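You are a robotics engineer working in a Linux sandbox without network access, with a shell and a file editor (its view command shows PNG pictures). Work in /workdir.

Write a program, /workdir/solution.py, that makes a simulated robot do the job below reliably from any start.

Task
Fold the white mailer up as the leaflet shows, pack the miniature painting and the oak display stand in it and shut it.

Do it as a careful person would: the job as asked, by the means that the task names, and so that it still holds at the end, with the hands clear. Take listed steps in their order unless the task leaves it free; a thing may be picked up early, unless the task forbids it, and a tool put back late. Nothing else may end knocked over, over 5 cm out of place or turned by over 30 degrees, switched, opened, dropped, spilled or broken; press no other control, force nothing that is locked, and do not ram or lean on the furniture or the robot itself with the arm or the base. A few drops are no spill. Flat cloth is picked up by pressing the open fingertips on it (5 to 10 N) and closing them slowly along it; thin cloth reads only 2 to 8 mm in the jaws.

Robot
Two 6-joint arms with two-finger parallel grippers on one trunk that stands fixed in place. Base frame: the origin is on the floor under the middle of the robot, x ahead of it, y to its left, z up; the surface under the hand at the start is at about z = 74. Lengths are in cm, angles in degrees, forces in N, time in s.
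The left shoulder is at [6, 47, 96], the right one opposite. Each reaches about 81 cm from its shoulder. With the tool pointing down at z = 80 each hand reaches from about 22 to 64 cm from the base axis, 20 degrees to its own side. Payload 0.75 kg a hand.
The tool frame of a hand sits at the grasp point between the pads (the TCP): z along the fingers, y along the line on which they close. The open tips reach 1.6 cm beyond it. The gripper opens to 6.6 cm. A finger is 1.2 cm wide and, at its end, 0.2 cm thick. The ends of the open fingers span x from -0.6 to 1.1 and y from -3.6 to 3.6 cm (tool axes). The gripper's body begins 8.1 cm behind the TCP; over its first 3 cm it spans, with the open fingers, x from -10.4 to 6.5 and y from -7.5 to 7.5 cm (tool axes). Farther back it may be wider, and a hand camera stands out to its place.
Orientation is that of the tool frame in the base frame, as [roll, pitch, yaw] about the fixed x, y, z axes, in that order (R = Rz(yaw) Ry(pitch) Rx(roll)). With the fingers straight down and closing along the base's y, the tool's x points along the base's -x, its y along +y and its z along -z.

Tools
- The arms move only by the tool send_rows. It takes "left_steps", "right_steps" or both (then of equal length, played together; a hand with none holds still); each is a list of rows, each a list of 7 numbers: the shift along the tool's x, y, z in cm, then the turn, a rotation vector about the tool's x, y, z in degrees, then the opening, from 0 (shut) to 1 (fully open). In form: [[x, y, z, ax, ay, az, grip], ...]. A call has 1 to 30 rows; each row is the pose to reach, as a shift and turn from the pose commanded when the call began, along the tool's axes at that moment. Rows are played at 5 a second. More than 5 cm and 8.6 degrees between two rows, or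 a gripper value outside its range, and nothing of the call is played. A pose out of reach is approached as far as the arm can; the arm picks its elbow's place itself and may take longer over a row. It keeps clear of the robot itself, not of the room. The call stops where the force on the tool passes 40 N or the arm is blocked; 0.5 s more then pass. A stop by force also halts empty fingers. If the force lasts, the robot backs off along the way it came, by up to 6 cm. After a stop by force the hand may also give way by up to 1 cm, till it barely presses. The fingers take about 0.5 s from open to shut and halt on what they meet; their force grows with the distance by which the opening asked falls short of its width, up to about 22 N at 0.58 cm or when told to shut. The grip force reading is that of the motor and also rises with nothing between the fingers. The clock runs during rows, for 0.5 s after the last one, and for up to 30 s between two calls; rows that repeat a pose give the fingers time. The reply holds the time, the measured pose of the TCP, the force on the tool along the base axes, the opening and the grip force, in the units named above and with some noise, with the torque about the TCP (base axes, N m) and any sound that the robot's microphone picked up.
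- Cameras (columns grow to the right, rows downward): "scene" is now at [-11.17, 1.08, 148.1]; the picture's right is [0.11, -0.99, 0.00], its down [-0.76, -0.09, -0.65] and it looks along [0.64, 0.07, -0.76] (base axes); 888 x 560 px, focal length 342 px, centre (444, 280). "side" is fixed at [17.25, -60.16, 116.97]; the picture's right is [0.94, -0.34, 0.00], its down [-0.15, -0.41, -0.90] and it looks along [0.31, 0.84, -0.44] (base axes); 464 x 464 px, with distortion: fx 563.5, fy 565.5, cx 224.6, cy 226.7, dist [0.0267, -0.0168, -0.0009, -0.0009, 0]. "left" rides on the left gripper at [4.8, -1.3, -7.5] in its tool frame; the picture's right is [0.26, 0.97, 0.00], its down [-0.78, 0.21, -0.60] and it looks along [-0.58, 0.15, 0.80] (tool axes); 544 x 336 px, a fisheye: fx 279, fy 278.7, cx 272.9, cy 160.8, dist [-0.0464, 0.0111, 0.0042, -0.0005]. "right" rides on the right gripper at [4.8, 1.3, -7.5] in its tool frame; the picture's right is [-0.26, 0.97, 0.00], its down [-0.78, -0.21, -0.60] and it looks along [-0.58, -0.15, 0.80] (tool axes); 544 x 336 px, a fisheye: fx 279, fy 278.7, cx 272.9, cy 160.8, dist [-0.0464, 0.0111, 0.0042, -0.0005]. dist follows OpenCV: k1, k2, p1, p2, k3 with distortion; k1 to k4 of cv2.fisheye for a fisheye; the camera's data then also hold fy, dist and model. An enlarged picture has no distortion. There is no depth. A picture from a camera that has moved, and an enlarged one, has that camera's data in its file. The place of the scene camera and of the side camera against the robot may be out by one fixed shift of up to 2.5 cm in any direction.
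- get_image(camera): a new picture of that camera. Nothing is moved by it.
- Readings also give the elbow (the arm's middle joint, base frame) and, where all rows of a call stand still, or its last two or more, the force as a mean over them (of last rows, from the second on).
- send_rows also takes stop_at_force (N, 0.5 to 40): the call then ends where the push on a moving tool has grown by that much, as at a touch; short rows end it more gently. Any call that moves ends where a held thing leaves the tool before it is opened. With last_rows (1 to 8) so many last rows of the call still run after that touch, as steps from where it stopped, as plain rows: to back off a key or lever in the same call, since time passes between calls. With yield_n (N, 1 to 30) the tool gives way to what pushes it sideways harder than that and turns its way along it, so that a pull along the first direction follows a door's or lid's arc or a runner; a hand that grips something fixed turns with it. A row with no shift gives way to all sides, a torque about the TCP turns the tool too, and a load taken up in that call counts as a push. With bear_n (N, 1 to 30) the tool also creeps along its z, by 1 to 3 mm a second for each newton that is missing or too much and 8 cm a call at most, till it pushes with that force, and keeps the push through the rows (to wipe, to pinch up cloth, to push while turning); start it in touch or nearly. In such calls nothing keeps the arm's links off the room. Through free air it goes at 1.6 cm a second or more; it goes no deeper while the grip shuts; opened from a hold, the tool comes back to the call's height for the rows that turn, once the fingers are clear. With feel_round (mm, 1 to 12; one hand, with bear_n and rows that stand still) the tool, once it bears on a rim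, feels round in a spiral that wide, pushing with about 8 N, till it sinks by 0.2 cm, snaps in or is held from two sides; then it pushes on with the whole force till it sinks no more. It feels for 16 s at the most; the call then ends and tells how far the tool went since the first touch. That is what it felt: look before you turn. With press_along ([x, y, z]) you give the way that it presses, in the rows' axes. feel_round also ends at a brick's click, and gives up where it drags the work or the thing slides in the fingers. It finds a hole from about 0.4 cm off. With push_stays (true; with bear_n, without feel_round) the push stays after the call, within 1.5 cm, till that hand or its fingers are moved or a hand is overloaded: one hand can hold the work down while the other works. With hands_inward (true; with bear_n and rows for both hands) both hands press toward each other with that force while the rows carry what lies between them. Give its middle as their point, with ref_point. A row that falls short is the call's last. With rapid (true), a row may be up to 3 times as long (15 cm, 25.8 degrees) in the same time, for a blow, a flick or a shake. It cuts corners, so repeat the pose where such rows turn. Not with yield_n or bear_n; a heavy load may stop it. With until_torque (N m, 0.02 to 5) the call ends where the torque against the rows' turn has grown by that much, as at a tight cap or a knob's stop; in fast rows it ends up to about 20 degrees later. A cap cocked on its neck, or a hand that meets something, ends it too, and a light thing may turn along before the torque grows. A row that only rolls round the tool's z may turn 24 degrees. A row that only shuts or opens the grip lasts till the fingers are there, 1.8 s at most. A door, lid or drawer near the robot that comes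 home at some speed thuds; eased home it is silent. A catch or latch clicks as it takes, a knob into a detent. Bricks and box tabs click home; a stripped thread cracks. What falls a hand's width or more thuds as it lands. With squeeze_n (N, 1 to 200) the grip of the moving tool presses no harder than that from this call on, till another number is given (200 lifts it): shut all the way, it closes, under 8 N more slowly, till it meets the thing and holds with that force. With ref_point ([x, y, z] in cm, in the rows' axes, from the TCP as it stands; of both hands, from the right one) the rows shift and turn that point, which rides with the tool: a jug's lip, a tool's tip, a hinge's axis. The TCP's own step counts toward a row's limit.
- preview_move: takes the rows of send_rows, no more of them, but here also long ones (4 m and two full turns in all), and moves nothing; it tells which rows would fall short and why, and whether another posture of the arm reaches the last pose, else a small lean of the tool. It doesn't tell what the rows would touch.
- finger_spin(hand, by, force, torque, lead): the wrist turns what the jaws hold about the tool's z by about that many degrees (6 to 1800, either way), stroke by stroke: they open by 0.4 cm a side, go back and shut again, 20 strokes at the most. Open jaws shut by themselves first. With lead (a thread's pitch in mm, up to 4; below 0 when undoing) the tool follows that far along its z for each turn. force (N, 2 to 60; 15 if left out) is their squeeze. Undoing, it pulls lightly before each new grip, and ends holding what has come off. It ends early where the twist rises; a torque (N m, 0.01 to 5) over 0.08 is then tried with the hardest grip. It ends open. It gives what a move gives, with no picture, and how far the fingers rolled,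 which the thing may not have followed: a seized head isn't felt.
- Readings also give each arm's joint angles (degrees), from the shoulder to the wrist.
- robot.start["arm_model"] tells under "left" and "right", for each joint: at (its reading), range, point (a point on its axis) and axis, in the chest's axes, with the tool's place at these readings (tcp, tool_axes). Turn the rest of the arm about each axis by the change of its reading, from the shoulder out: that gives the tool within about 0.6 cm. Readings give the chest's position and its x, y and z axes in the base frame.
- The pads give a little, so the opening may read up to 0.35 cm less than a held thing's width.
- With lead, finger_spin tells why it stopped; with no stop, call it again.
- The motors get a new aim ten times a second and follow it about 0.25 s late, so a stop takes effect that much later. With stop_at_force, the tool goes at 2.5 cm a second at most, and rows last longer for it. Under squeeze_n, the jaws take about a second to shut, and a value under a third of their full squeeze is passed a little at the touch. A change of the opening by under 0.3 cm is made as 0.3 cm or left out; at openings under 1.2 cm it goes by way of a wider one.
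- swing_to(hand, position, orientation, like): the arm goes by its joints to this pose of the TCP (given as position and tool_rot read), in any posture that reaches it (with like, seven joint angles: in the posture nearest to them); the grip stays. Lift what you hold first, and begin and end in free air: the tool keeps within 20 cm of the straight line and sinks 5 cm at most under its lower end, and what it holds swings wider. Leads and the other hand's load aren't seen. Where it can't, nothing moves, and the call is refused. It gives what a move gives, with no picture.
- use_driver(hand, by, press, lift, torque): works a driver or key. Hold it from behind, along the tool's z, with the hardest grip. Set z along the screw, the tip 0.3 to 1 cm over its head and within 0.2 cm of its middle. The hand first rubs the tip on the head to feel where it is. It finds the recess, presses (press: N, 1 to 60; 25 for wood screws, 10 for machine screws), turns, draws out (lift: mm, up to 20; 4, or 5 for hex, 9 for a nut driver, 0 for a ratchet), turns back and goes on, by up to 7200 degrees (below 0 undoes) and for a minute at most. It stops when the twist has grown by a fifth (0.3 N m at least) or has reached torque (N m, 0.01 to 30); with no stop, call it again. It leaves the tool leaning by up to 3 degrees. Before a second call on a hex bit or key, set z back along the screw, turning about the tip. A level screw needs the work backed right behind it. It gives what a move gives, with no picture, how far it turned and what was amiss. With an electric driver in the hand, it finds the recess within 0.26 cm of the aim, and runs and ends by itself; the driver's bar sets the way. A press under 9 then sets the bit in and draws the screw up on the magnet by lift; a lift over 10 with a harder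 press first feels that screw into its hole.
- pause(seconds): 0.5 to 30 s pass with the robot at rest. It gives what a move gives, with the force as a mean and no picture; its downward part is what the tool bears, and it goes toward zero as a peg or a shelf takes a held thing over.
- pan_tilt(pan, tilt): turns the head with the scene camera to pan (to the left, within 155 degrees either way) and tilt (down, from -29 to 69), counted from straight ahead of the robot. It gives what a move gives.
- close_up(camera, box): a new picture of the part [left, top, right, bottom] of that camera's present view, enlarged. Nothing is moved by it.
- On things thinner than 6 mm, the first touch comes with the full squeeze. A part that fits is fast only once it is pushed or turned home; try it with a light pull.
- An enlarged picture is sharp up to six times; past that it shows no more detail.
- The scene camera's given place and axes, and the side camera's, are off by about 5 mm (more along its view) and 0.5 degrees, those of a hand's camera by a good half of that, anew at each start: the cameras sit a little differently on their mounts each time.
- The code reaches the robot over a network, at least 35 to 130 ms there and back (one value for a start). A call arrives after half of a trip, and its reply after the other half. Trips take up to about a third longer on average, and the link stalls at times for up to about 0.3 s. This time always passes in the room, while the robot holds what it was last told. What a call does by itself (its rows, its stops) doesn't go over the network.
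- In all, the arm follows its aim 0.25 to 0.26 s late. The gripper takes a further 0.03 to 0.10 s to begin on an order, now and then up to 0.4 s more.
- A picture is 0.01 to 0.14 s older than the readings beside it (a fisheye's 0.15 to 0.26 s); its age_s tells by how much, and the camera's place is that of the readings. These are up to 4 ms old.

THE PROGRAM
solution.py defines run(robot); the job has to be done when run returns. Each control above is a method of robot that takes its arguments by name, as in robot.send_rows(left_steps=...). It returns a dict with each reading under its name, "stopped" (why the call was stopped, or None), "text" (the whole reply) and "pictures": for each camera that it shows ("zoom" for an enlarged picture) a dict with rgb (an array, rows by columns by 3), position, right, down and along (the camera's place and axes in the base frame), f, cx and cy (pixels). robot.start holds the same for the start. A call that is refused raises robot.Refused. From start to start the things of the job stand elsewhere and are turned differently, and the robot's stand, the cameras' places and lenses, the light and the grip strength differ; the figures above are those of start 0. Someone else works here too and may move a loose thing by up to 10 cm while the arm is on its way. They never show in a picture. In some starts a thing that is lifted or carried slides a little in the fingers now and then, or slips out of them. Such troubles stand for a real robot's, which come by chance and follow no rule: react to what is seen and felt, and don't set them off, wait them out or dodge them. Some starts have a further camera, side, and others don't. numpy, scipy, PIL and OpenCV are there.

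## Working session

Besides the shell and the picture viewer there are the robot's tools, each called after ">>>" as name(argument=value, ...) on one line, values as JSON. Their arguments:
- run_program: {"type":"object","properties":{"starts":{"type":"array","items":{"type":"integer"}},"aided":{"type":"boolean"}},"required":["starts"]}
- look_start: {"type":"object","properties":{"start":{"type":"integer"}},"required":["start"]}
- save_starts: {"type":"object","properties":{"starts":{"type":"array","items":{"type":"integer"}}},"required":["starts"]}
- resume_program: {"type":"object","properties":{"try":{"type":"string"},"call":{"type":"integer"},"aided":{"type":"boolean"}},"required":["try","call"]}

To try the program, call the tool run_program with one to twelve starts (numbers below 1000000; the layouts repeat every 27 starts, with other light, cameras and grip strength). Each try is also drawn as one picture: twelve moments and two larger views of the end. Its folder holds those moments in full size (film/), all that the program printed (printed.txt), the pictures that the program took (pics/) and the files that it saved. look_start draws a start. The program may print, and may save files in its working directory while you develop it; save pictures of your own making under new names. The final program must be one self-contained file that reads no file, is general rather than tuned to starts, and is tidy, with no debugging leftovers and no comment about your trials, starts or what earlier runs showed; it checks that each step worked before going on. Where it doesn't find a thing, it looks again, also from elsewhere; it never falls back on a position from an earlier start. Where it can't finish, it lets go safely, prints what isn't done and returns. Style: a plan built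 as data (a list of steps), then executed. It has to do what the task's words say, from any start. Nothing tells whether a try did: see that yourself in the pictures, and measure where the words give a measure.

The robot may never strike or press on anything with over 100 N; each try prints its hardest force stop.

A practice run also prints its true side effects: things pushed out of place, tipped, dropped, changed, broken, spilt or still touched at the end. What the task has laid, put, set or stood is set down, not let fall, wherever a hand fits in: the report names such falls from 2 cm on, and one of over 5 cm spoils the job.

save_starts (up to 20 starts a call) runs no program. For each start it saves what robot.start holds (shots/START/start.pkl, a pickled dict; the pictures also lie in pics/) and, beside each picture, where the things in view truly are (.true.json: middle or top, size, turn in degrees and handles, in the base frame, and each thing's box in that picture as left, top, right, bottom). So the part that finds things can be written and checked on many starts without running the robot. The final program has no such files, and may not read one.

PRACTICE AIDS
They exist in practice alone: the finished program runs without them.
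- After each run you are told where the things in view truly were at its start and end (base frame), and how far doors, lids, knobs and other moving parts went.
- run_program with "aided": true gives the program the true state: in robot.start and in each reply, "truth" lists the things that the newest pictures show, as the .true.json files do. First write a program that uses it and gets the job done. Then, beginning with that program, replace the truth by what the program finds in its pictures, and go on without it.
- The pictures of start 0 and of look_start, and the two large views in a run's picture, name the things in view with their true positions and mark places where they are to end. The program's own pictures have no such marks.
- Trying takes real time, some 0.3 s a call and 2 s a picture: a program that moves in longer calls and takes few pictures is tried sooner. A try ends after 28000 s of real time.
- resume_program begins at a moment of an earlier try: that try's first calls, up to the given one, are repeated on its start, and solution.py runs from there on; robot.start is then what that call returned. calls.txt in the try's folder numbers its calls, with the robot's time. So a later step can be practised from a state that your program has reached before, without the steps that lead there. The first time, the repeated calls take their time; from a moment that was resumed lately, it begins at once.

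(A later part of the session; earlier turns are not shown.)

>>> resume_program(try="052_start4", call=292, aided=true)

```text
start 4: the program ran to its end; ended at 1041 s after 141 calls; force stops 0; side effects: none; picture: runs/056_start4/film.png
truly, at the start (base frame, cm): white mailer middle [36.2, 12.9, 74.1], turned -126.0 degrees; miniature painting middle [35.5, 42.6, 74.9], turned -35.0 degrees; white mailer inside top [36.5, 12.7, 74.3], turned -126.0 degrees; oak display stand middle [43.8, -13.6, 74.8], turned -30.0 degrees; white mailer right wall top middle [27.1, 0.2, 74.1], turned to 0.0 degrees (shut 90.0, open 0.0); white mailer right outer wall middle [29.0, 2.9, 74.1], turned to -0.0 degrees (shut 90.0, open 0.0); white mailer right inner wall middle [25.2, -2.4, 74.1], turned to 0.0 degrees (shut 90.0, open 0.0); white mailer right back ear middle [36.4, -1.4, 74.1], turned to 0.0 degrees (shut 90.0, open 0.0); white mailer right front ear middle [22.6, 8.5, 74.1], turned to -0.0 degrees (shut 90.0, open 0.0); white mailer right lid wing middle [44.1, -5.5, 74.1], turned to 0.0 degrees (shut 90.0, open 0.0); white mailer back wall middle [43.2, 7.9, 74.1], turned to -0.0 degrees (shut 90.0, open 0.0); white mailer front wall middle [29.2, 17.9, 74.1], turned to 0.0 degrees (shut 90.0, open 0.0); white mailer lid middle [50.1, 3.0, 74.1], turned to -0.0 degrees (shut 90.0, open 0.0); white mailer left front ear middle [36.0, 27.2, 74.1], turned to -0.0 degrees (shut 90.0, open 0.0); white mailer left inner wall middle [47.2, 28.2, 74.1], turned to 0.0 degrees (shut 90.0, open 0.0); white mailer left wall top middle [45.3, 25.6, 74.1], turned to 0.0 degrees (shut 90.0, open 0.0)
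truly, at the end (base frame, cm): white mailer middle [36.6, 4.8, 74.1], turned -84.0 degrees; miniature painting middle [36.5, 8.1, 75.2], turned -173.0 degrees; white mailer inside top [37.0, 4.8, 74.3], turned -84.0 degrees; oak display stand middle [38.0, 2.1, 75.1], turned 6.0 degrees; white mailer left lid wing middle [35.5, 12.7, 81.5], turned to 94.2 degrees (shut 90.0, open 0.0); white mailer left wall top middle [35.6, 13.7, 80.1], turned to 79.8 degrees (shut 90.0, open 0.0); white mailer left outer wall middle [35.6, 14.1, 77.1], turned to 89.6 degrees (shut 90.0, open 0.0); white mailer left inner wall middle [35.7, 13.4, 77.3], turned to 99.4 degrees (shut 90.0, open 0.0); white mailer left front ear middle [32.5, 13.4, 76.9], turned to 89.5 degrees (shut 90.0, open 0.0); white mailer right wall top middle [37.6, -4.2, 80.1], turned to 80.3 degrees (shut 90.0, open 0.0); white mailer right lid wing middle [37.2, -3.2, 81.5], turned to 97.0 degrees (shut 90.0, open 0.0); white mailer right outer wall middle [37.6, -4.5, 77.1], turned to 89.6 degrees (shut 90.0, open 0.0); paint rag middle [53.6, -49.8, 92.3], its own corners [[53.4, -51.4, 91.4], [46.8, -59.9, 91.1], [40.6, -44.0, 91.6], [64.3, -41.1, 91.3]], 49% lying open; white mailer right front ear middle [34.5, -4.5, 76.9], turned to 89.5 degrees (shut 90.0, open 0.0); white mailer lid middle [37.6, 4.9, 83.2], turned to 54.1 degrees (shut 90.0, open 0.0); white mailer right inner wall middle [37.5, -3.8, 77.3], turned to 98.9 degrees (shut 90.0, open 0.0)
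truly, parts that move: white mailer right wall top turns from 90 (shut) to 0 (open) degrees: 0 at the start, 0 to 80.3 on the way, 80.3 at the end; white mailer right outer wall turns from 90 (shut) to 0 (open) degrees: -0 at the start, -0 to 90.4 on the way, 89.6 at the end; white mailer right inner wall turns from 90 (shut) to 0 (open) degrees: 0 at the start, 0 to 99.7 on the way, 98.9 at the end; white mailer right back ear turns from 90 (shut) to 0 (open) degrees: 0 at the start, 0 to 0 on the way, 0 at the end; white mailer right front ear turns from 90 (shut) to 0 (open) degrees: -0 at the start, -0 to 90.1 on the way, 89.5 at the end; white mailer right lid wing turns from 90 (shut) to 0 (open) degrees: 0 at the start, 0 to 162.2 on the way, 97 at the end; white mailer back wall turns from 90 (shut) to 0 (open) degrees: -0 at the start, -0 to 91.3 on the way, 91.1 at the end; white mailer front wall turns from 90 (shut) to 0 (open) degrees: 0 at the start, 0 to 91.3 on the way, 90.9 at the end
 30.97] miss0.2 gap 3.89 g0 F[ -4. -11.  -2.] box 36.4,5.1,-84 
look scene [ 0.01 -0.24 -0.    0.    0.   -0.16] [ 36.6    5.53 -84.03] lid=0~0 tuck=49~1 left wing=68~1 right wing=69~1 93/187
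   box 36.4,5.2,-84 LlidW=69
== wings
near l: [-10.92   2.45  12.15] miss0.1 gap 4.03 g0 F[-1.  1.  0.] r: [10.99  2.52 12.18] miss0.1 gap 4.06 g0 F[ 4. -6.  1.] box 36.4,5.2,-84 
to 90 l: [-8.61  1.8  12.39] miss0.3 gap 4.93 g0 F[-8. -9.  6.] r: [ 8.61  1.79 12.12] miss0.1 gap 4.76 g0 F[  9. -13.   6.] box 36.3,5.3,-84 LlidW=86 RlidW=94
to 130 l: [-6.02  2.45 12.24] miss0.2 gap 3.51 g0 F[-7. -9.  6.] r: [ 6.03  2.61 12.05] miss0.2 gap 3.46 g0 F[ 12. -14.   5.] box 36.6,5.3,-84 LlidW=124 RlidW=132
to 160 l: [-4.58  3.97 12.21] miss0.1 gap 1.74 g1 F[-10.  -9.   4.] r: [ 4.81  4.13 11.99] miss0.3 gap 1.71 g1 F[ 11. -15.   4.] box 36.5,5.0,-84 LlidW=157 RlidW=162
out l: [-14.45   6.08  14.03] miss0.3 gap 6.57 g0 F[ 6. 10. -8.] r: [14.37  6.41 13.67] miss0.5 gap 6.59 g0 F[-7. 15. -8.] box 36.6,4.7,-84 LlidW=94 RlidW=97
look scene [ 0.03 -0.07 -0.    0.01 -0.   -0.24] [ 36.79   5.22 -83.61] lid=1~0 tuck=48~2 left wing=97~1 right wing=95~0 84/169
   box 36.6,4.7,-84 
== shut
look right [ 0.17  0.22 -0.07  0.03  0.03  0.12] [ 36.68   5.03 -83.68] lid=0~1 tuck=47~2 left wing=97~5 right wing=96~3 46/199
on side r: [9.08 0.98 6.38] miss0.1 gap 0.0 g0 F[ 3. -1. 14.] box 36.6,4.7,-84 
cup l: [-1.58  4.61 14.21] miss0.3 gap 5.1 g1 F[-1.  3.  5.] box 36.6,4.7,-84 b=91 lid=11 tuck=75
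cup l: [-1.41  1.96 13.48] miss0.3 gap 4.55 g1 F[ 6.  9. -2.] box 36.6,4.7,-84 lid=29 tuck=92
cup l: [-1.38 -0.05 12.08] miss0.4 gap 4.05 g2 F[ 6.  6. -4.] box 36.6,4.7,-84 lid=45 tuck=103
cup l: [-1.29 -1.4  10.8 ] miss0.6 gap 4.0 g2 F[4. 1. 8.] box 36.6,4.7,-84 lid=58 tuck=102
cup l: [-1.24 -1.65 10.45] miss0.6 gap 4.03 g2 F[-0. -0. 11.] box 36.6,4.7,-84 lid=61
cup l: [-1.03 -1.84 10.47] miss1.5 gap 4.17 g6 F[-6. -1. 18.] box 36.6,4.7,-84 
open l: [-1.51 -1.81  9.29] miss0.3 gap 6.59 g0 F[4. 4. 7.] box 36.6,4.8,-84 lid=69 tuck=82
press l: [-1.42 -2.05  8.24] miss0.1 gap 6.59 g0 F[-2. -1. -6.] box 36.6,4.8,-84 lid=77 tuck=58
press l: [-1.47 -2.46  7.21] miss0.3 gap 6.59 g0 F[3. 3. 7.] box 36.6,4.8,-84 lid=85
press l: [-1.05 -2.2   7.02] miss0.8 gap 6.59 g0 F[-2. -1. 11.] box 36.6,4.8,-84 tuck=48
firm l: [-0.51 -1.81  6.92] miss2.8 gap 6.59 g0 F[-9. -5. 28.] box 36.6,4.8,-84 lid=87 tuck=37
off l: [-1.48 -2.18 13.86] miss0.2 gap 6.59 g0 F[-1.  1. -7.] box 36.6,4.8,-84 lid=54 tuck=46
   box 36.6,4.8,-84
```

```bash
cd /workdir; wc -l dev/*.py; ls runs | tail -20
```

```text
   251 dev/core.py
   134 dev/core_old.py
    68 dev/dbg.py
    19 dev/e1.py
    12 dev/e10.py
    11 dev/e11.py
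    10 dev/e12.py
    34 dev/e2.py
    38 dev/e3.py
    36 dev/e4.py
    51 dev/e5.py
    21 dev/e6.py
    38 dev/e7.py
    37 dev/e8.py
    19 dev/e9.py
   493 dev/job.py
   373 dev/job_ctx7.py
   376 dev/job_ctx8.py
   115 dev/lib0.py
    90 dev/mock.py
    68 dev/opt.py
    14 dev/q.py
    23 dev/run.py
    16 dev/sheet.py
     9 dev/tools.py
   200 dev/vis.py
  2556 total
037_start4
038_start4
039_start4
040_start4
041_start4
042_start4
043_start4
044_start4
045_start4
046_start4
047_start4
048_start4
049_start4
050_start4
051_start4
052_start4
053_start4
054_start4
055_start4
056_start4
```

```bash
cd /workdir; cat dev/core.py
```

```text
"""Folds the white mailer, packs the painting and the stand, and shuts the lid."""
import re
import warnings
from dataclasses import dataclass, field, replace

import cv2
import numpy as np
from scipy.spatial.transform import Rotation as Rot

warnings.filterwarnings('ignore', message='Gimbal lock')
HANDS = ('left', 'right')
TABLE = 74.0
UP = np.array([0, 0, 1.])


class Failed(Exception):
    """A step that cannot be done."""


# ---------------------------------------------------------------- geometry
def sind(a):
    return np.sin(np.radians(a))


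def cosd(a):
    return np.cos(np.radians(a))


def unit(v):
    return np.array(v, float)/np.linalg.norm(v)


def rpy(v):
    return Rot.from_euler('xyz', v, degrees=True).as_matrix()


def rot(axis, deg):
    c, s = cosd(deg), sind(deg)
    return np.array({'x': [[1, 0, 0], [0, c, -s], [0, s, c]], 'y': [[c, 0, s], [0, 1, 0], [-s, 0, c]], 'z': [[c, -s, 0], [s, c, 0], [0, 0, 1]]}[axis])


def rotvec(R):
    return np.degrees(Rot.from_matrix(R).as_rotvec())


def turn(v):
    return Rot.from_rotvec(np.radians(v)).as_matrix()


def frame(z, x):
    """Tool axes with the fingers along z and the tool's x as near to x as can be."""
    z = unit(z); x = unit(np.array(x, float)-z*(np.array(x, float)@z))
    return np.column_stack([x, np.cross(z, x), z])


# ---------------------------------------------------------------- the arms
SHOULDER = {'left': np.array([6., 47, 96]), 'right': np.array([6., -47, 96])}
SENSE = {'left': -1, 'right': 1}
UPPER, FORE, HAND, CRANK = 30.594, 30.0, 19.97, 11.31
LOW, HIGH = np.array([-175, -104, 13, -174, -104, -174.]), np.array([175, 69.7, 177, 174, 125, 174.])
LAG = np.array([0.17, 1.0, 0.45, 0.2, 0.27, 0.25])            # degrees that friction holds each joint back
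SAG = np.array([0, 0.025, 0.015, 0.09, 0.07, 0])              # degrees per cm of the hand's lever
STIFF = np.array([250, 300, 780, 100, 400, 30.])              # N cm per degree
TIP = np.array([0.33, 0, 1.62])                               # between the fingers' ends, in the tool frame
OPEN = 6.6


def ik(hand, p, R, near=None):
    """Joint angles for a pose of the TCP, or None."""
    s = SENSE[hand]; w = p-HAND*R[:, 2]-SHOULDER[hand]; d = np.linalg.norm(w)
    if d >= UPPER+FORE:
        return None
    swivel = np.degrees(np.arctan2(w[1], w[0])); tilt = np.degrees(np.arctan2(np.hypot(w[0], w[1]), w[2]))
    a, b = (np.degrees(np.arccos((u*u+d*d-v*v)/(2*u*d))) for u, v in ((UPPER, FORE), (FORE, UPPER)))
    M = (rot('z', swivel)@rot('y', tilt+b)).T@R
    wrist = np.degrees([s*np.arctan2(M[1, 2], M[0, 2]), np.arccos(np.clip(M[2, 2], -1, 1)), s*np.arctan2(M[2, 1], -M[2, 0])])
    q = np.array([s*swivel, tilt-a-CRANK, a+b+CRANK, *wrist])
    if near is None:
        return q
    ways = [q, q*[1, 1, 1, 1, -1, 1]+[0, 0, 0, 180, 0, 180]]
    return min(((v-near+180) % 360-180+near for v in ways), key=lambda v: np.abs(v-near).sum())


def within(q, margin=0):
    return q is not None and bool(np.all(q >= LOW+margin) and np.all(q <= HIGH-margin))


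def chain(hand, q):
    """The TCP, the tool's axes, and a point and the axis of every joint."""
    s = SENSE[hand]; base = rot('z', s*q[0]); shoulder = SHOULDER[hand]
    elbow = shoulder+UPPER*(base@rot('y', q[1]+CRANK))[:, 2]
    fore = base@rot('y', q[1]+q[2]); wrist = elbow+FORE*fore[:, 2]
    rolled = fore@rot('z', s*q[3]); R = rolled@rot('y', q[4])@rot('z', s*q[5])
    return (wrist+HAND*R[:, 2], R, np.array([shoulder, shoulder, elbow, wrist, wrist, wrist]),
            np.array([s*UP, base[:, 1], base[:, 1], s*fore[:, 2], rolled[:, 1], s*R[:, 2]]))


@dataclass
class Aim:
    """Where a hand is to be: at is the end of the finger on the tool's side (-1 or 1; 0 for between the two)."""
    at: np.ndarray
    R: np.ndarray
    gap: float = OPEN
    side: int = 0
    push: np.ndarray = field(default_factory=lambda: np.zeros(3))     # the force that it is to bear with
    bite: float = 0.                                                  # how much narrower than gap the jaws are told to go
    note: dict = None

    def tip(self, side=0):
        return self.at+self.R[:, 1]*(side-self.side)*self.gap/2

    def outline(self):
        """Points on the edges of the finger that is meant, or of both."""
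        b = np.arange(0, 5.8, 0.15); sides = [self.side] if self.side else [-1, 1]
        return np.concatenate([np.column_stack([x, s*y, -b])@self.R.T+self.tip(s) for s in sides for x in (-0.52-0.32*b, 0.52+0.19*b) for y in (0.08*b, 0.1+0.45*b)])

    def toward(self, goal, f):
        mix = lambda a, b: a+f*(b-a)
        return Aim(mix(self.tip(goal.side), goal.at), self.R@turn(f*rotvec(self.R.T@goal.R)), mix(self.gap, goal.gap), goal.side,
                   mix(self.push, goal.push), mix(self.bite, goal.bite), goal.note)


class Arm:
    """One arm's readings, and what is known of their errors."""

    def __init__(self, rig, name):
        self.rig, self.name = rig, name
        self.offset = np.zeros(6)                                     # from the read to the true joint angles
        self.trail = np.array([-LAG, LAG])                            # what a joint trails by, going up and going down
        self.command = (*self.read(), self.gap/OPEN); self.aim = self.now()

    def read(self):
        return np.array(self.rig.last[self.name+'_position'], float), rpy(self.rig.last[self.name+'_tool_rot'])

    @property
    def gap(self):
        return self.rig.last[self.name+'_finger_gap']

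    @property
    def force(self):
        return np.array(self.rig.last[self.name+'_contact_force'], float)

    def joints(self):
        raw = np.delete(np.array(self.rig.last[self.name+'_joint angles'], float), 2); q = ik(self.name, *self.read(), raw)
        return raw if q is None or np.abs(q-raw).max() > 1.5 else q

    def now(self):
        p, R = chain(self.name, self.joints()+self.offset)[:2]
        return Aim(p+R@TIP, R, self.gap)

    def solve(self, aim, near=None):
        q = ik(self.name, aim.tip()-aim.R@TIP, aim.R, near)
        return None if q is None else q-self.offset

    def rows(self, aims):
        """Poses to command so that the soft joints end up at the aims; the last joint angles; the way that each joint went."""
        q = self.joints(); rows = []
        for aim in aims:
            last, q = q, self.solve(aim, q)
            if not within(q):
                raise Failed(f'the {self.name} hand cannot reach {aim.at.round(1)}')
            way = np.clip((q-last)/0.1, -1, 1); _, R, points, axes = chain(self.name, q)
            torque = lambda at, force: np.sum(np.cross(at-points, force)*axes, 1)
            trail = SAG*torque(points[3]+9*R[:, 2]-R[:, 0], -UP)+self.trail[0]*(1+way)/2+self.trail[1]*(1-way)/2
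            rows.append((*chain(self.name, np.clip(q-trail+torque(aim.at, aim.push)/STIFF, LOW, HIGH))[:2], np.clip((aim.gap-aim.bite)/OPEN, 0, 1)))
        return rows, q, way


class Rig:
    def __init__(self, robot):
        self.robot, self.last = robot, robot.start
        self.arms = {name: Arm(self, name) for name in HANDS}

    def swing(self, hand, aim, flipped=False):
        """Goes to an aim joint by joint; flipped bends the wrist the other way."""
        arm = self.arms[hand]; q = arm.solve(aim)
        if flipped and q is not None:
            q = arm.solve(aim, (q*[1, 1, 1, 1, -1, 1]+[180, 180, 180, 0, 180, 0]) % 360-180)
        if not within(q):
            raise Failed(f'the {hand} hand cannot reach {aim.at.round(1)}')
        p, R = chain(hand, q)[:2]
        self.last = self.robot.swing_to(hand=hand, position=p.tolist(), orientation=Rot.from_matrix(R).as_euler('xyz', degrees=True).tolist(), like=np.insert(q, 2, 0).tolist())
        arm.command = p, R, arm.command[2]; arm.aim = replace(arm.aim, at=aim.tip(), R=aim.R, side=0)

    def move(self, ways, step=2.0, spin=5.0, hold=0, free=False, **options):
        """Takes each hand named in ways through its aims, in step with the other. Returns why it stopped, if it did."""
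        ways = {self.arms[hand]: way if isinstance(way, list) else [way] for hand, way in ways.items()}
        aims = {arm: [arm.aim] for arm in ways}
        for i in range(max(map(len, ways.values()))):
            legs = {arm: (aims[arm][-1], way[min(i, len(way)-1)]) for arm, way in ways.items()}
            n = int(np.ceil(max(max(np.linalg.norm(b.at-a.tip(b.side))/step, np.linalg.norm(rotvec(a.R.T@b.R))/spin, np.linalg.norm(b.push-a.push)/10, abs(b.side*(b.gap-a.gap))/0.6, 0.1) for a, b in legs.values())))
            for arm, (a, b) in legs.items():
                aims[arm] += [a.toward(b, (k+1)/n) for k in range(n)]
        plans = {arm: arm.rows(aims[arm][1:]) for arm in ways}; before = {arm: arm.joints() for arm in ways}
        stopped = self.send({arm: rows+rows[-1:]*hold for arm, (rows, _, _) in plans.items()}, **options)
        for arm, (_, q, way) in plans.items():
            arm.aim = aims[arm][-1]
            if free and not stopped:
                for j in np.nonzero((np.abs(way) == 1) & (np.abs(arm.joints()-before[arm]) > 0.3))[0]:
                    arm.trail[int(way[j] < 0), j] += 0.4*np.clip(arm.joints()[j]-q[j], -0.5, 0.5)
        if stopped:
            for arm in self.arms.values():
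                arm.command = (*arm.read(), arm.command[2]); arm.aim = replace(arm.now(), gap=arm.aim.gap, bite=arm.aim.bite)
        return stopped

    def send(self, rows, **options):
        done = {arm: [arm.command] for arm in rows}
        while next(iter(rows.values())):
            if any(np.linalg.norm(r[0][0]-done[arm][-1][0]) > 4.8 or np.linalg.norm(rotvec(done[arm][-1][1].T@r[0][1])) > 8.3 for arm, r in rows.items()):
                for arm, r in rows.items():
                    p, R = done[arm][-1][:2]; r.insert(0, ((p+r[0][0])/2, R@turn(rotvec(R.T@r[0][1])/2), r[0][2]))
            else:
                for arm, r in rows.items():
                    done[arm].append(r.pop(0))
        for i in range(1, len(next(iter(done.values()))), 30):
            steps = {}
            for arm, r in done.items():
                p0, R0, _ = arm.command; arm.command = r[i:i+30][-1]
                steps[arm.name+'_steps'] = [[*(R0.T@(p-p0)).tolist(), *rotvec(R0.T@R).tolist(), float(grip)] for p, R, grip in r[i:i+30]]
            self.last = self.robot.send_rows(**steps, **options)
            eased = re.search(r'row (\d+).*held thing left', self.last['stopped'] or '')
            if eased:                                                 # card that eases between the fingers counts as lost
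                rest = {arm: r[min(i+int(eased[1])-1, len(r)-1):] for arm, r in done.items()}
                rest = {arm: rest.get(arm, [arm.command]*len(next(iter(rest.values())))) for arm in self.arms.values()}
                for arm in rest:
                    arm.command = (*arm.read(), arm.command[2])
                return self.send(rest, **options)
            if self.last['stopped'] or 'out of reach' in self.last['text']:
                return self.last['stopped'] or 'out of reach'
        return None

    def travel(self, ways, **options):
        """A move through free air, on which the wrist rolls the way that its range allows."""
        paths = {}
        for hand, way in ways.items():
            arm = self.arms[hand]; start = arm.aim; q = arm.joints(); paths[hand] = []
            for goal in way if isinstance(way, list) else [way]:
                end = arm.solve(goal)
                if not within(end):
                    raise Failed(f'the {hand} hand cannot reach {goal.at.round(1)}')
                for f in (0.25, 0.5, 0.75):
                    between = replace(start.toward(goal, f), R=chain(hand, q+f*(end-q)+arm.offset)[1])
                    paths[hand].append(between)
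                paths[hand].append(goal); start, q = goal, end
        return self.move(paths, step=4., spin=7.5, free=True, **options)

    def settle(self, hand, tolerance=0.08, tries=3):
        arm = self.arms[hand]
        for _ in range(tries):
            if np.linalg.norm(arm.now().at-arm.aim.tip()) > tolerance:
                self.move({hand: arm.aim}, free=True)
```

```bash
cd /workdir; cat dev/vis.py
```

```text
# ---------------------------------------------------------------- the mailer's shape
THICK = 0.3


def _panels():
    """name: (parent, point on the crease, way out from the crease, cut edges), all in the flat blank's frame."""
    def arc(cx, cy, r, a, b, n=5):
        return [(cx+r*cosd(t), cy+r*sind(t)) for t in np.linspace(a, b, n)]
    ear = [(8.97, 5.95), (13.75, 5.95), (14.1, 6.3), (14.1, 9.75), (11.6, 11.2), (8.97, 11.37)]
    inner = [(15.92, 5.4), (21.4, 5.07), (21.4, 4.05), (21.7, 3.95), (21.7, 2.0), (21.4, 1.9)]
    tuck = [(7.7, 22.5), *arc(5.6, 25.7, 2.1, 0, 90)]
    out = {
        'floor': (None, (0, 0), (0, 0), [[(-9.32, -5.65)], [(9.32, -5.65)], [(9.32, 5.65)], [(-9.32, 5.65)]]),
        'front': ('floor', (0, -5.65), (0, -1), [[(8.97, -5.65)], [(8.97, -11.55), *arc(0, -11.55, 1.25, 0, 180), (-8.97, -11.55)], [(-8.97, -5.65)]]),
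        'back': ('floor', (0, 5.65), (0, 1), [[(8.97, 5.65)], [(8.97, 11.55)], [(-8.97, 11.55)], [(-8.97, 5.65)]]),
        'lid': ('back', (0, 11.55), (0, 1), [[(8.18, 11.55)], [(8.18, 22.5)], [(-8.18, 22.5)], [(-8.18, 11.55)]]),
        'tuck': ('lid', (0, 22.5), (0, 1), [tuck+[(-x, y) for x, y in tuck[::-1]]])}
    for side, s in (('left', -1), ('right', 1)):
        def put(name, parent, x, cuts):
            out[f'{side} {name}'] = (parent, (s*x, 0), (s, 0), [[(s*a, b) for a, b in cut] for cut in cuts])
        put('front ear', 'front', 8.99, [[(x, -y) for x, y in ear]])
        put('back ear', 'back', 8.99, [ear])
        put('outer', 'floor', 9.32, [[(9.32, 5.8), (15.22, 5.8)], [(15.22, -5.8), (9.32, -5.8)]])
        put('top', f'{side} outer', 15.22, [[(15.22, 5.4), (15.92, 5.4)], [(15.92, -5.4), (15.22, -5.4)]])
        put('inner', f'{side} top', 15.92, [inner+[(x, -y) for x, y in inner[::-1]]])
        put('wing', 'lid', 8.18, [[(8.18, 11.85), (9, 12), (10, 12.45), (11, 13.35), (12, 14.7), (13.1, 16.4), (13.1, 20.1), (8.18, 21.82)]])
    return out


PANELS = _panels()
OUTLINES = {name: np.array([p for cut in cuts for p in cut], float) for name, (_, _, _, cuts) in PANELS.items()}


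def _rim(name, spacing=0.5):
    """Points along a panel's cut edges, and the way out of the panel at each."""
    x, y = OUTLINES[name].T
    sense = np.sign(np.sum(x*np.roll(y, -1)-y*np.roll(x, -1)))
    rim = []
    for cut in PANELS[name][3]:
        for a, b in zip(np.array(cut[:-1]), np.array(cut[1:])):
            n = int(round(np.linalg.norm(b-a)/spacing)); d = unit(b-a)
            rim += [(*(a+(b-a)*(i+0.5)/n), sense*d[1], -sense*d[0]) for i in range(n)]
    return np.array(rim).reshape(-1, 4)


RIMS = {name: _rim(name) for name in PANELS}


def placed(state):
    """Rotation and origin of every panel, for a state with x, y, yaw and the creases' angles."""
    out = {'floor': (rot('z', state['yaw']), np.array([state['x'], state['y'], TABLE+THICK/2]))}
    for name, (parent, at, way, _) in PANELS.items():
        if parent:
            R, p = out[parent]; at = np.array([*at, 0.]); a = state.get(name, 0.)
            K = np.array([[0, 0, -way[0]], [0, 0, -way[1]], [way[0], way[1], 0]])
            fold = np.eye(3)+sind(a)*K+(1-cosd(a))*K@K
            out[name] = (R@fold, p+R@(at-fold@at))
    return out


# ---------------------------------------------------------------- cameras
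class View:
    """A picture, with its camera turned about pivot and shifted from the place that is given for it."""

    def __init__(self, picture, pivot=np.zeros(3), shift=np.zeros(3), R=np.eye(3)):
        self.rgb = np.asarray(picture['rgb'])[..., :3].astype(np.uint8)
        self.pivot = pivot+shift
        self.at = self.pivot+R@(np.array(picture['position'], float)-pivot)
        self.axes = R@Rot.from_matrix(np.column_stack([picture[k] for k in ('right', 'down', 'along')])).as_matrix()
        self.f = np.array([picture['f'], picture.get('fy') or picture['f']], float)
        self.centre = np.array([picture['cx'], picture['cy']], float)
        self.dist = picture.get('dist'); self.fisheye = 'fish' in str(picture.get('model'))

    def pixels(self, points, state={}):
        at, axes = self.pose(state)
        v = (np.asarray(points, float)-at)@axes
        if self.fisheye:
            r = np.hypot(v[..., 0], v[..., 1])+1e-9; t = np.arctan2(r, v[..., 2])
            scale = t*(1+sum(k*t**(2*i+2) for i, k in enumerate(self.dist)))/r
        else:
            scale = 1/np.maximum(v[..., 2], 1e-3)
        return v[..., :2]*scale[..., None]*self.f+self.centre

    def pose(self, state):
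        shift = np.array([state.get('cam '+k, 0.) for k in 'xyz']); twist = np.array([state.get('cam r'+k, 0.) for k in 'xyz'])
        R = turn(twist)
        return self.pivot+shift+R@(self.at-self.pivot), R@self.axes

    def sample(self, image, px):
        return cv2.remap(image, px[..., 0].astype(np.float32)-HALF, px[..., 1].astype(np.float32)-HALF, cv2.INTER_LINEAR, borderMode=cv2.BORDER_REPLICATE)

    def inside(self, px, margin=3):
        return np.all((px > margin) & (px < np.array(self.rgb.shape[1::-1])-margin), axis=-1)


HALF = 0.5


def over(name, points):
    """Which points, given in a panel's own frame, lie over it."""
    poly = OUTLINES[name]; nxt = np.roll(poly, -1, 0); dy = nxt[:, 1]-poly[:, 1]; x, y = points[:, :1], points[:, 1:2]
    crossing = ((poly[:, 1] > y) != (nxt[:, 1] > y)) & (x < poly[:, 0]+(y-poly[:, 1])*(nxt[:, 0]-poly[:, 0])/np.where(dy, dy, 1))
    return crossing.sum(1) % 2 == 1


def hidden(points, eye, panels, own):
    """Which points another panel hides from the eye."""
    out = np.zeros(len(points), bool)
    for name, (R, p) in panels.items():
        a = (eye-p)@R; b = (points-p)@R
        t = a[2]/(a[2]-b[:, 2]+1e-9)
        out |= over(name, a+t[:, None]*(b-a)) & (t > 0) & (t < 1) & (np.abs(b[:, 2]) > THICK) & (own != name)
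    return out


def snap(view, light, edges, state, spread, reaches, floor):
    """Moves the values named in spread (their likely errors) till a shape's edges lie on those in the picture.

    edges(state, sight) gives points on the edges, the way out of the shape and along the edge at each, and, if sight
    is set, which of them show. The shape is lighter than floor in the picture light, and its surround darker."""
    keys = list(spread); sigma = np.array([spread[k] for k in keys]); first = np.array([state.get(k, 0.) for k in keys]); value = first.copy()

    def at(values):
        return {**state, **dict(zip(keys, values))}

    def seen(values):
        return view.pixels(edges(at(values), False)[0], at(values))
    for reach in reaches:
        now = at(value); points, out, along, shown = edges(now, True); px = seen(value)
        tangent = view.pixels(points+0.1*along, now)-px; normal = tangent[:, ::-1]*[1, -1]; normal /= np.linalg.norm(normal, axis=1, keepdims=True)+1e-9
        widen = np.sum((view.pixels(points+0.1*out, now)-px)*normal, 1)/0.1; normal *= np.sign(widen)[:, None]
        scale = view.f[0]/np.linalg.norm(points-view.pose(now)[0], axis=1)
        steps = np.linspace(-1, 1, 41)*np.maximum(reach*scale, 3)[:, None]
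        line = px[:, None]+steps[..., None]*normal[:, None]
        gap = np.maximum(1.2, 0.03*scale)[:, None, None]*normal[:, None]
        before = sum(view.sample(light, line-gap+k*tangent[:, None]) for k in (-1.5, 0, 1.5))/3
        after = sum(view.sample(light, line+gap+k*tangent[:, None]) for k in (-1.5, 0, 1.5))/3
        drop = (before-after)/(before+20)*(before > floor)
        best = np.argmax(drop*(1-0.3*np.linspace(-1, 1, 41)**2), 1); rows = np.arange(len(px))
        weight = np.clip(drop-0.7*drop[rows, best][:, None], 0, None)*(np.abs(np.arange(41)-best[:, None]) <= 6)+1e-12
        shown = shown & view.inside(px) & (np.abs(widen) > 0.12*scale)
        good = shown & (drop[rows, best] > 0.12) & (best > 0) & (best < 40)
        target = px+((weight*steps).sum(1)/weight.sum(1))[:, None]*normal

        def misses(values):
            return (np.sum((seen(values)-target)*normal, 1)/scale)[good]
        miss = misses(value); step = np.zeros(len(keys))
        slope = np.column_stack([(misses(value+d)-miss)/0.01 for d in np.diag(sigma*0.01)])
        for tol in reach*np.array([0.5, 0.3, 0.2, 0.2, 0.2]):
            w = 1/(1+((miss+slope@step)/tol)**2)**2/(3*tol)**2
            firmness = slope.T@(slope*w[:, None])+np.eye(len(keys))
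            step = -np.linalg.solve(firmness, slope.T@(w*miss)+(value-first)/sigma)
        value = value+step*sigma
    on = np.zeros(len(px), bool); on[good] = np.abs(misses(value)) < 0.08
    doubt = np.linalg.inv(firmness)*np.outer(sigma, sigma)
    return dict(state=at(value), doubt=doubt, error=dict(zip(keys, np.sqrt(np.diag(doubt)))), px=seen(value), on=on, vis=shown)


def fit(view, state, spread, reaches=(1.0, 0.5, 0.25, 0.12), use=None):
    """Lays the mailer's cut edges on those in the picture."""
    names = [n for n in (use or PANELS) if len(RIMS[n])]
    own = np.concatenate([[n]*len(RIMS[n]) for n in names]); face = {}

    def edges(now, sight):
        panels = placed(now); eye = view.pose(now)[0]
        if sight:
            face.update({n: np.sign((eye-panels[n][1])@panels[n][0][:, 2])*THICK/2 for n in names})
        points = np.concatenate([RIMS[n][:, :2]@panels[n][0].T[:2]+face[n]*panels[n][0][:, 2]+panels[n][1] for n in names])
        if not sight:
            return (points,)
        out = np.concatenate([RIMS[n][:, 2:]@panels[n][0].T[:2] for n in names])
        along = np.concatenate([RIMS[n][:, :1:-1]*[1, -1]@panels[n][0].T[:2] for n in names])
        return points, out, along, ~hidden(points, eye, panels, own)
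    light = cv2.GaussianBlur(view.rgb[..., [0, 2]].min(2).astype(np.float32), (0, 0), 0.8)
    result = snap(view, light, edges, state, spread, reaches, 70)
    result.update(found={n: int(result['on'][own == n].sum()) for n in names}, shown={n: int(result['vis'][own == n].sum()) for n in names})
    return result


FINGER = dict(near=0.85, far=-0.19, end=1.62, thick=0.08, flank=0.32, recess=0.08, ridge=0.19, back=0.47)


def fit_fingers(view, tcp, R, gap, spread={}):
    """How far the hand camera sits from its given place, in base axes, by the outline of the fingertips."""
    def edges(now, sight):
        points, out, along = [], [], []
        for s in (-1, 1):
            near = np.array([now['near'], s*gap/2, now['end']]); far = np.array([now['far'], s*gap/2, now['end']])
            for a, b, way, n in ((near+0.2*(far-near), far+0.2*(near-far), [0, 0, 1], 8),
                                 (far+0.3*np.array([-now['flank'], s*now['recess'], -1]), far+2.2*np.array([-now['flank'], s*now['recess'], -1]), [-1, -s, 0], 12),
                                 (near+[0, s*now['thick'], 0]+0.3*np.array([now['ridge'], s*now['back'], -1]), near+[0, s*now['thick'], 0]+2.2*np.array([now['ridge'], s*now['back'], -1]), [1, s, 0], 12)):
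                points += list(np.linspace(a, b, n)); out += [unit(way)]*n; along += [unit(b-a)]*n
        return np.array(points)@R.T+tcp, np.array(out)@R.T, np.array(along)@R.T, True
    dark = 255-cv2.GaussianBlur(np.minimum(view.rgb.max(2), 125).astype(np.float32), (0, 0), 0.8)*2
    shape = np.array(edges(FINGER, True)[:2]); inner, outer = shape[0]-0.12*shape[1], shape[0]+0.12*shape[1]
    grid = np.stack(np.meshgrid(*[np.arange(-0.7, 0.71, 0.07)]*3), -1).reshape(-1, 1, 3)
    contrast = np.minimum(view.sample(dark, view.pixels(inner-grid))-view.sample(dark, view.pixels(outer-grid)), 60).mean(1)
    guess = dict(zip(('cam x', 'cam y', 'cam z'), grid[np.argmax(contrast), 0]))
    return snap(view, dark, edges, {**FINGER, **guess}, spread or dict.fromkeys(guess, 0.3), (0.25, 0.12, 0.08), 80)
```

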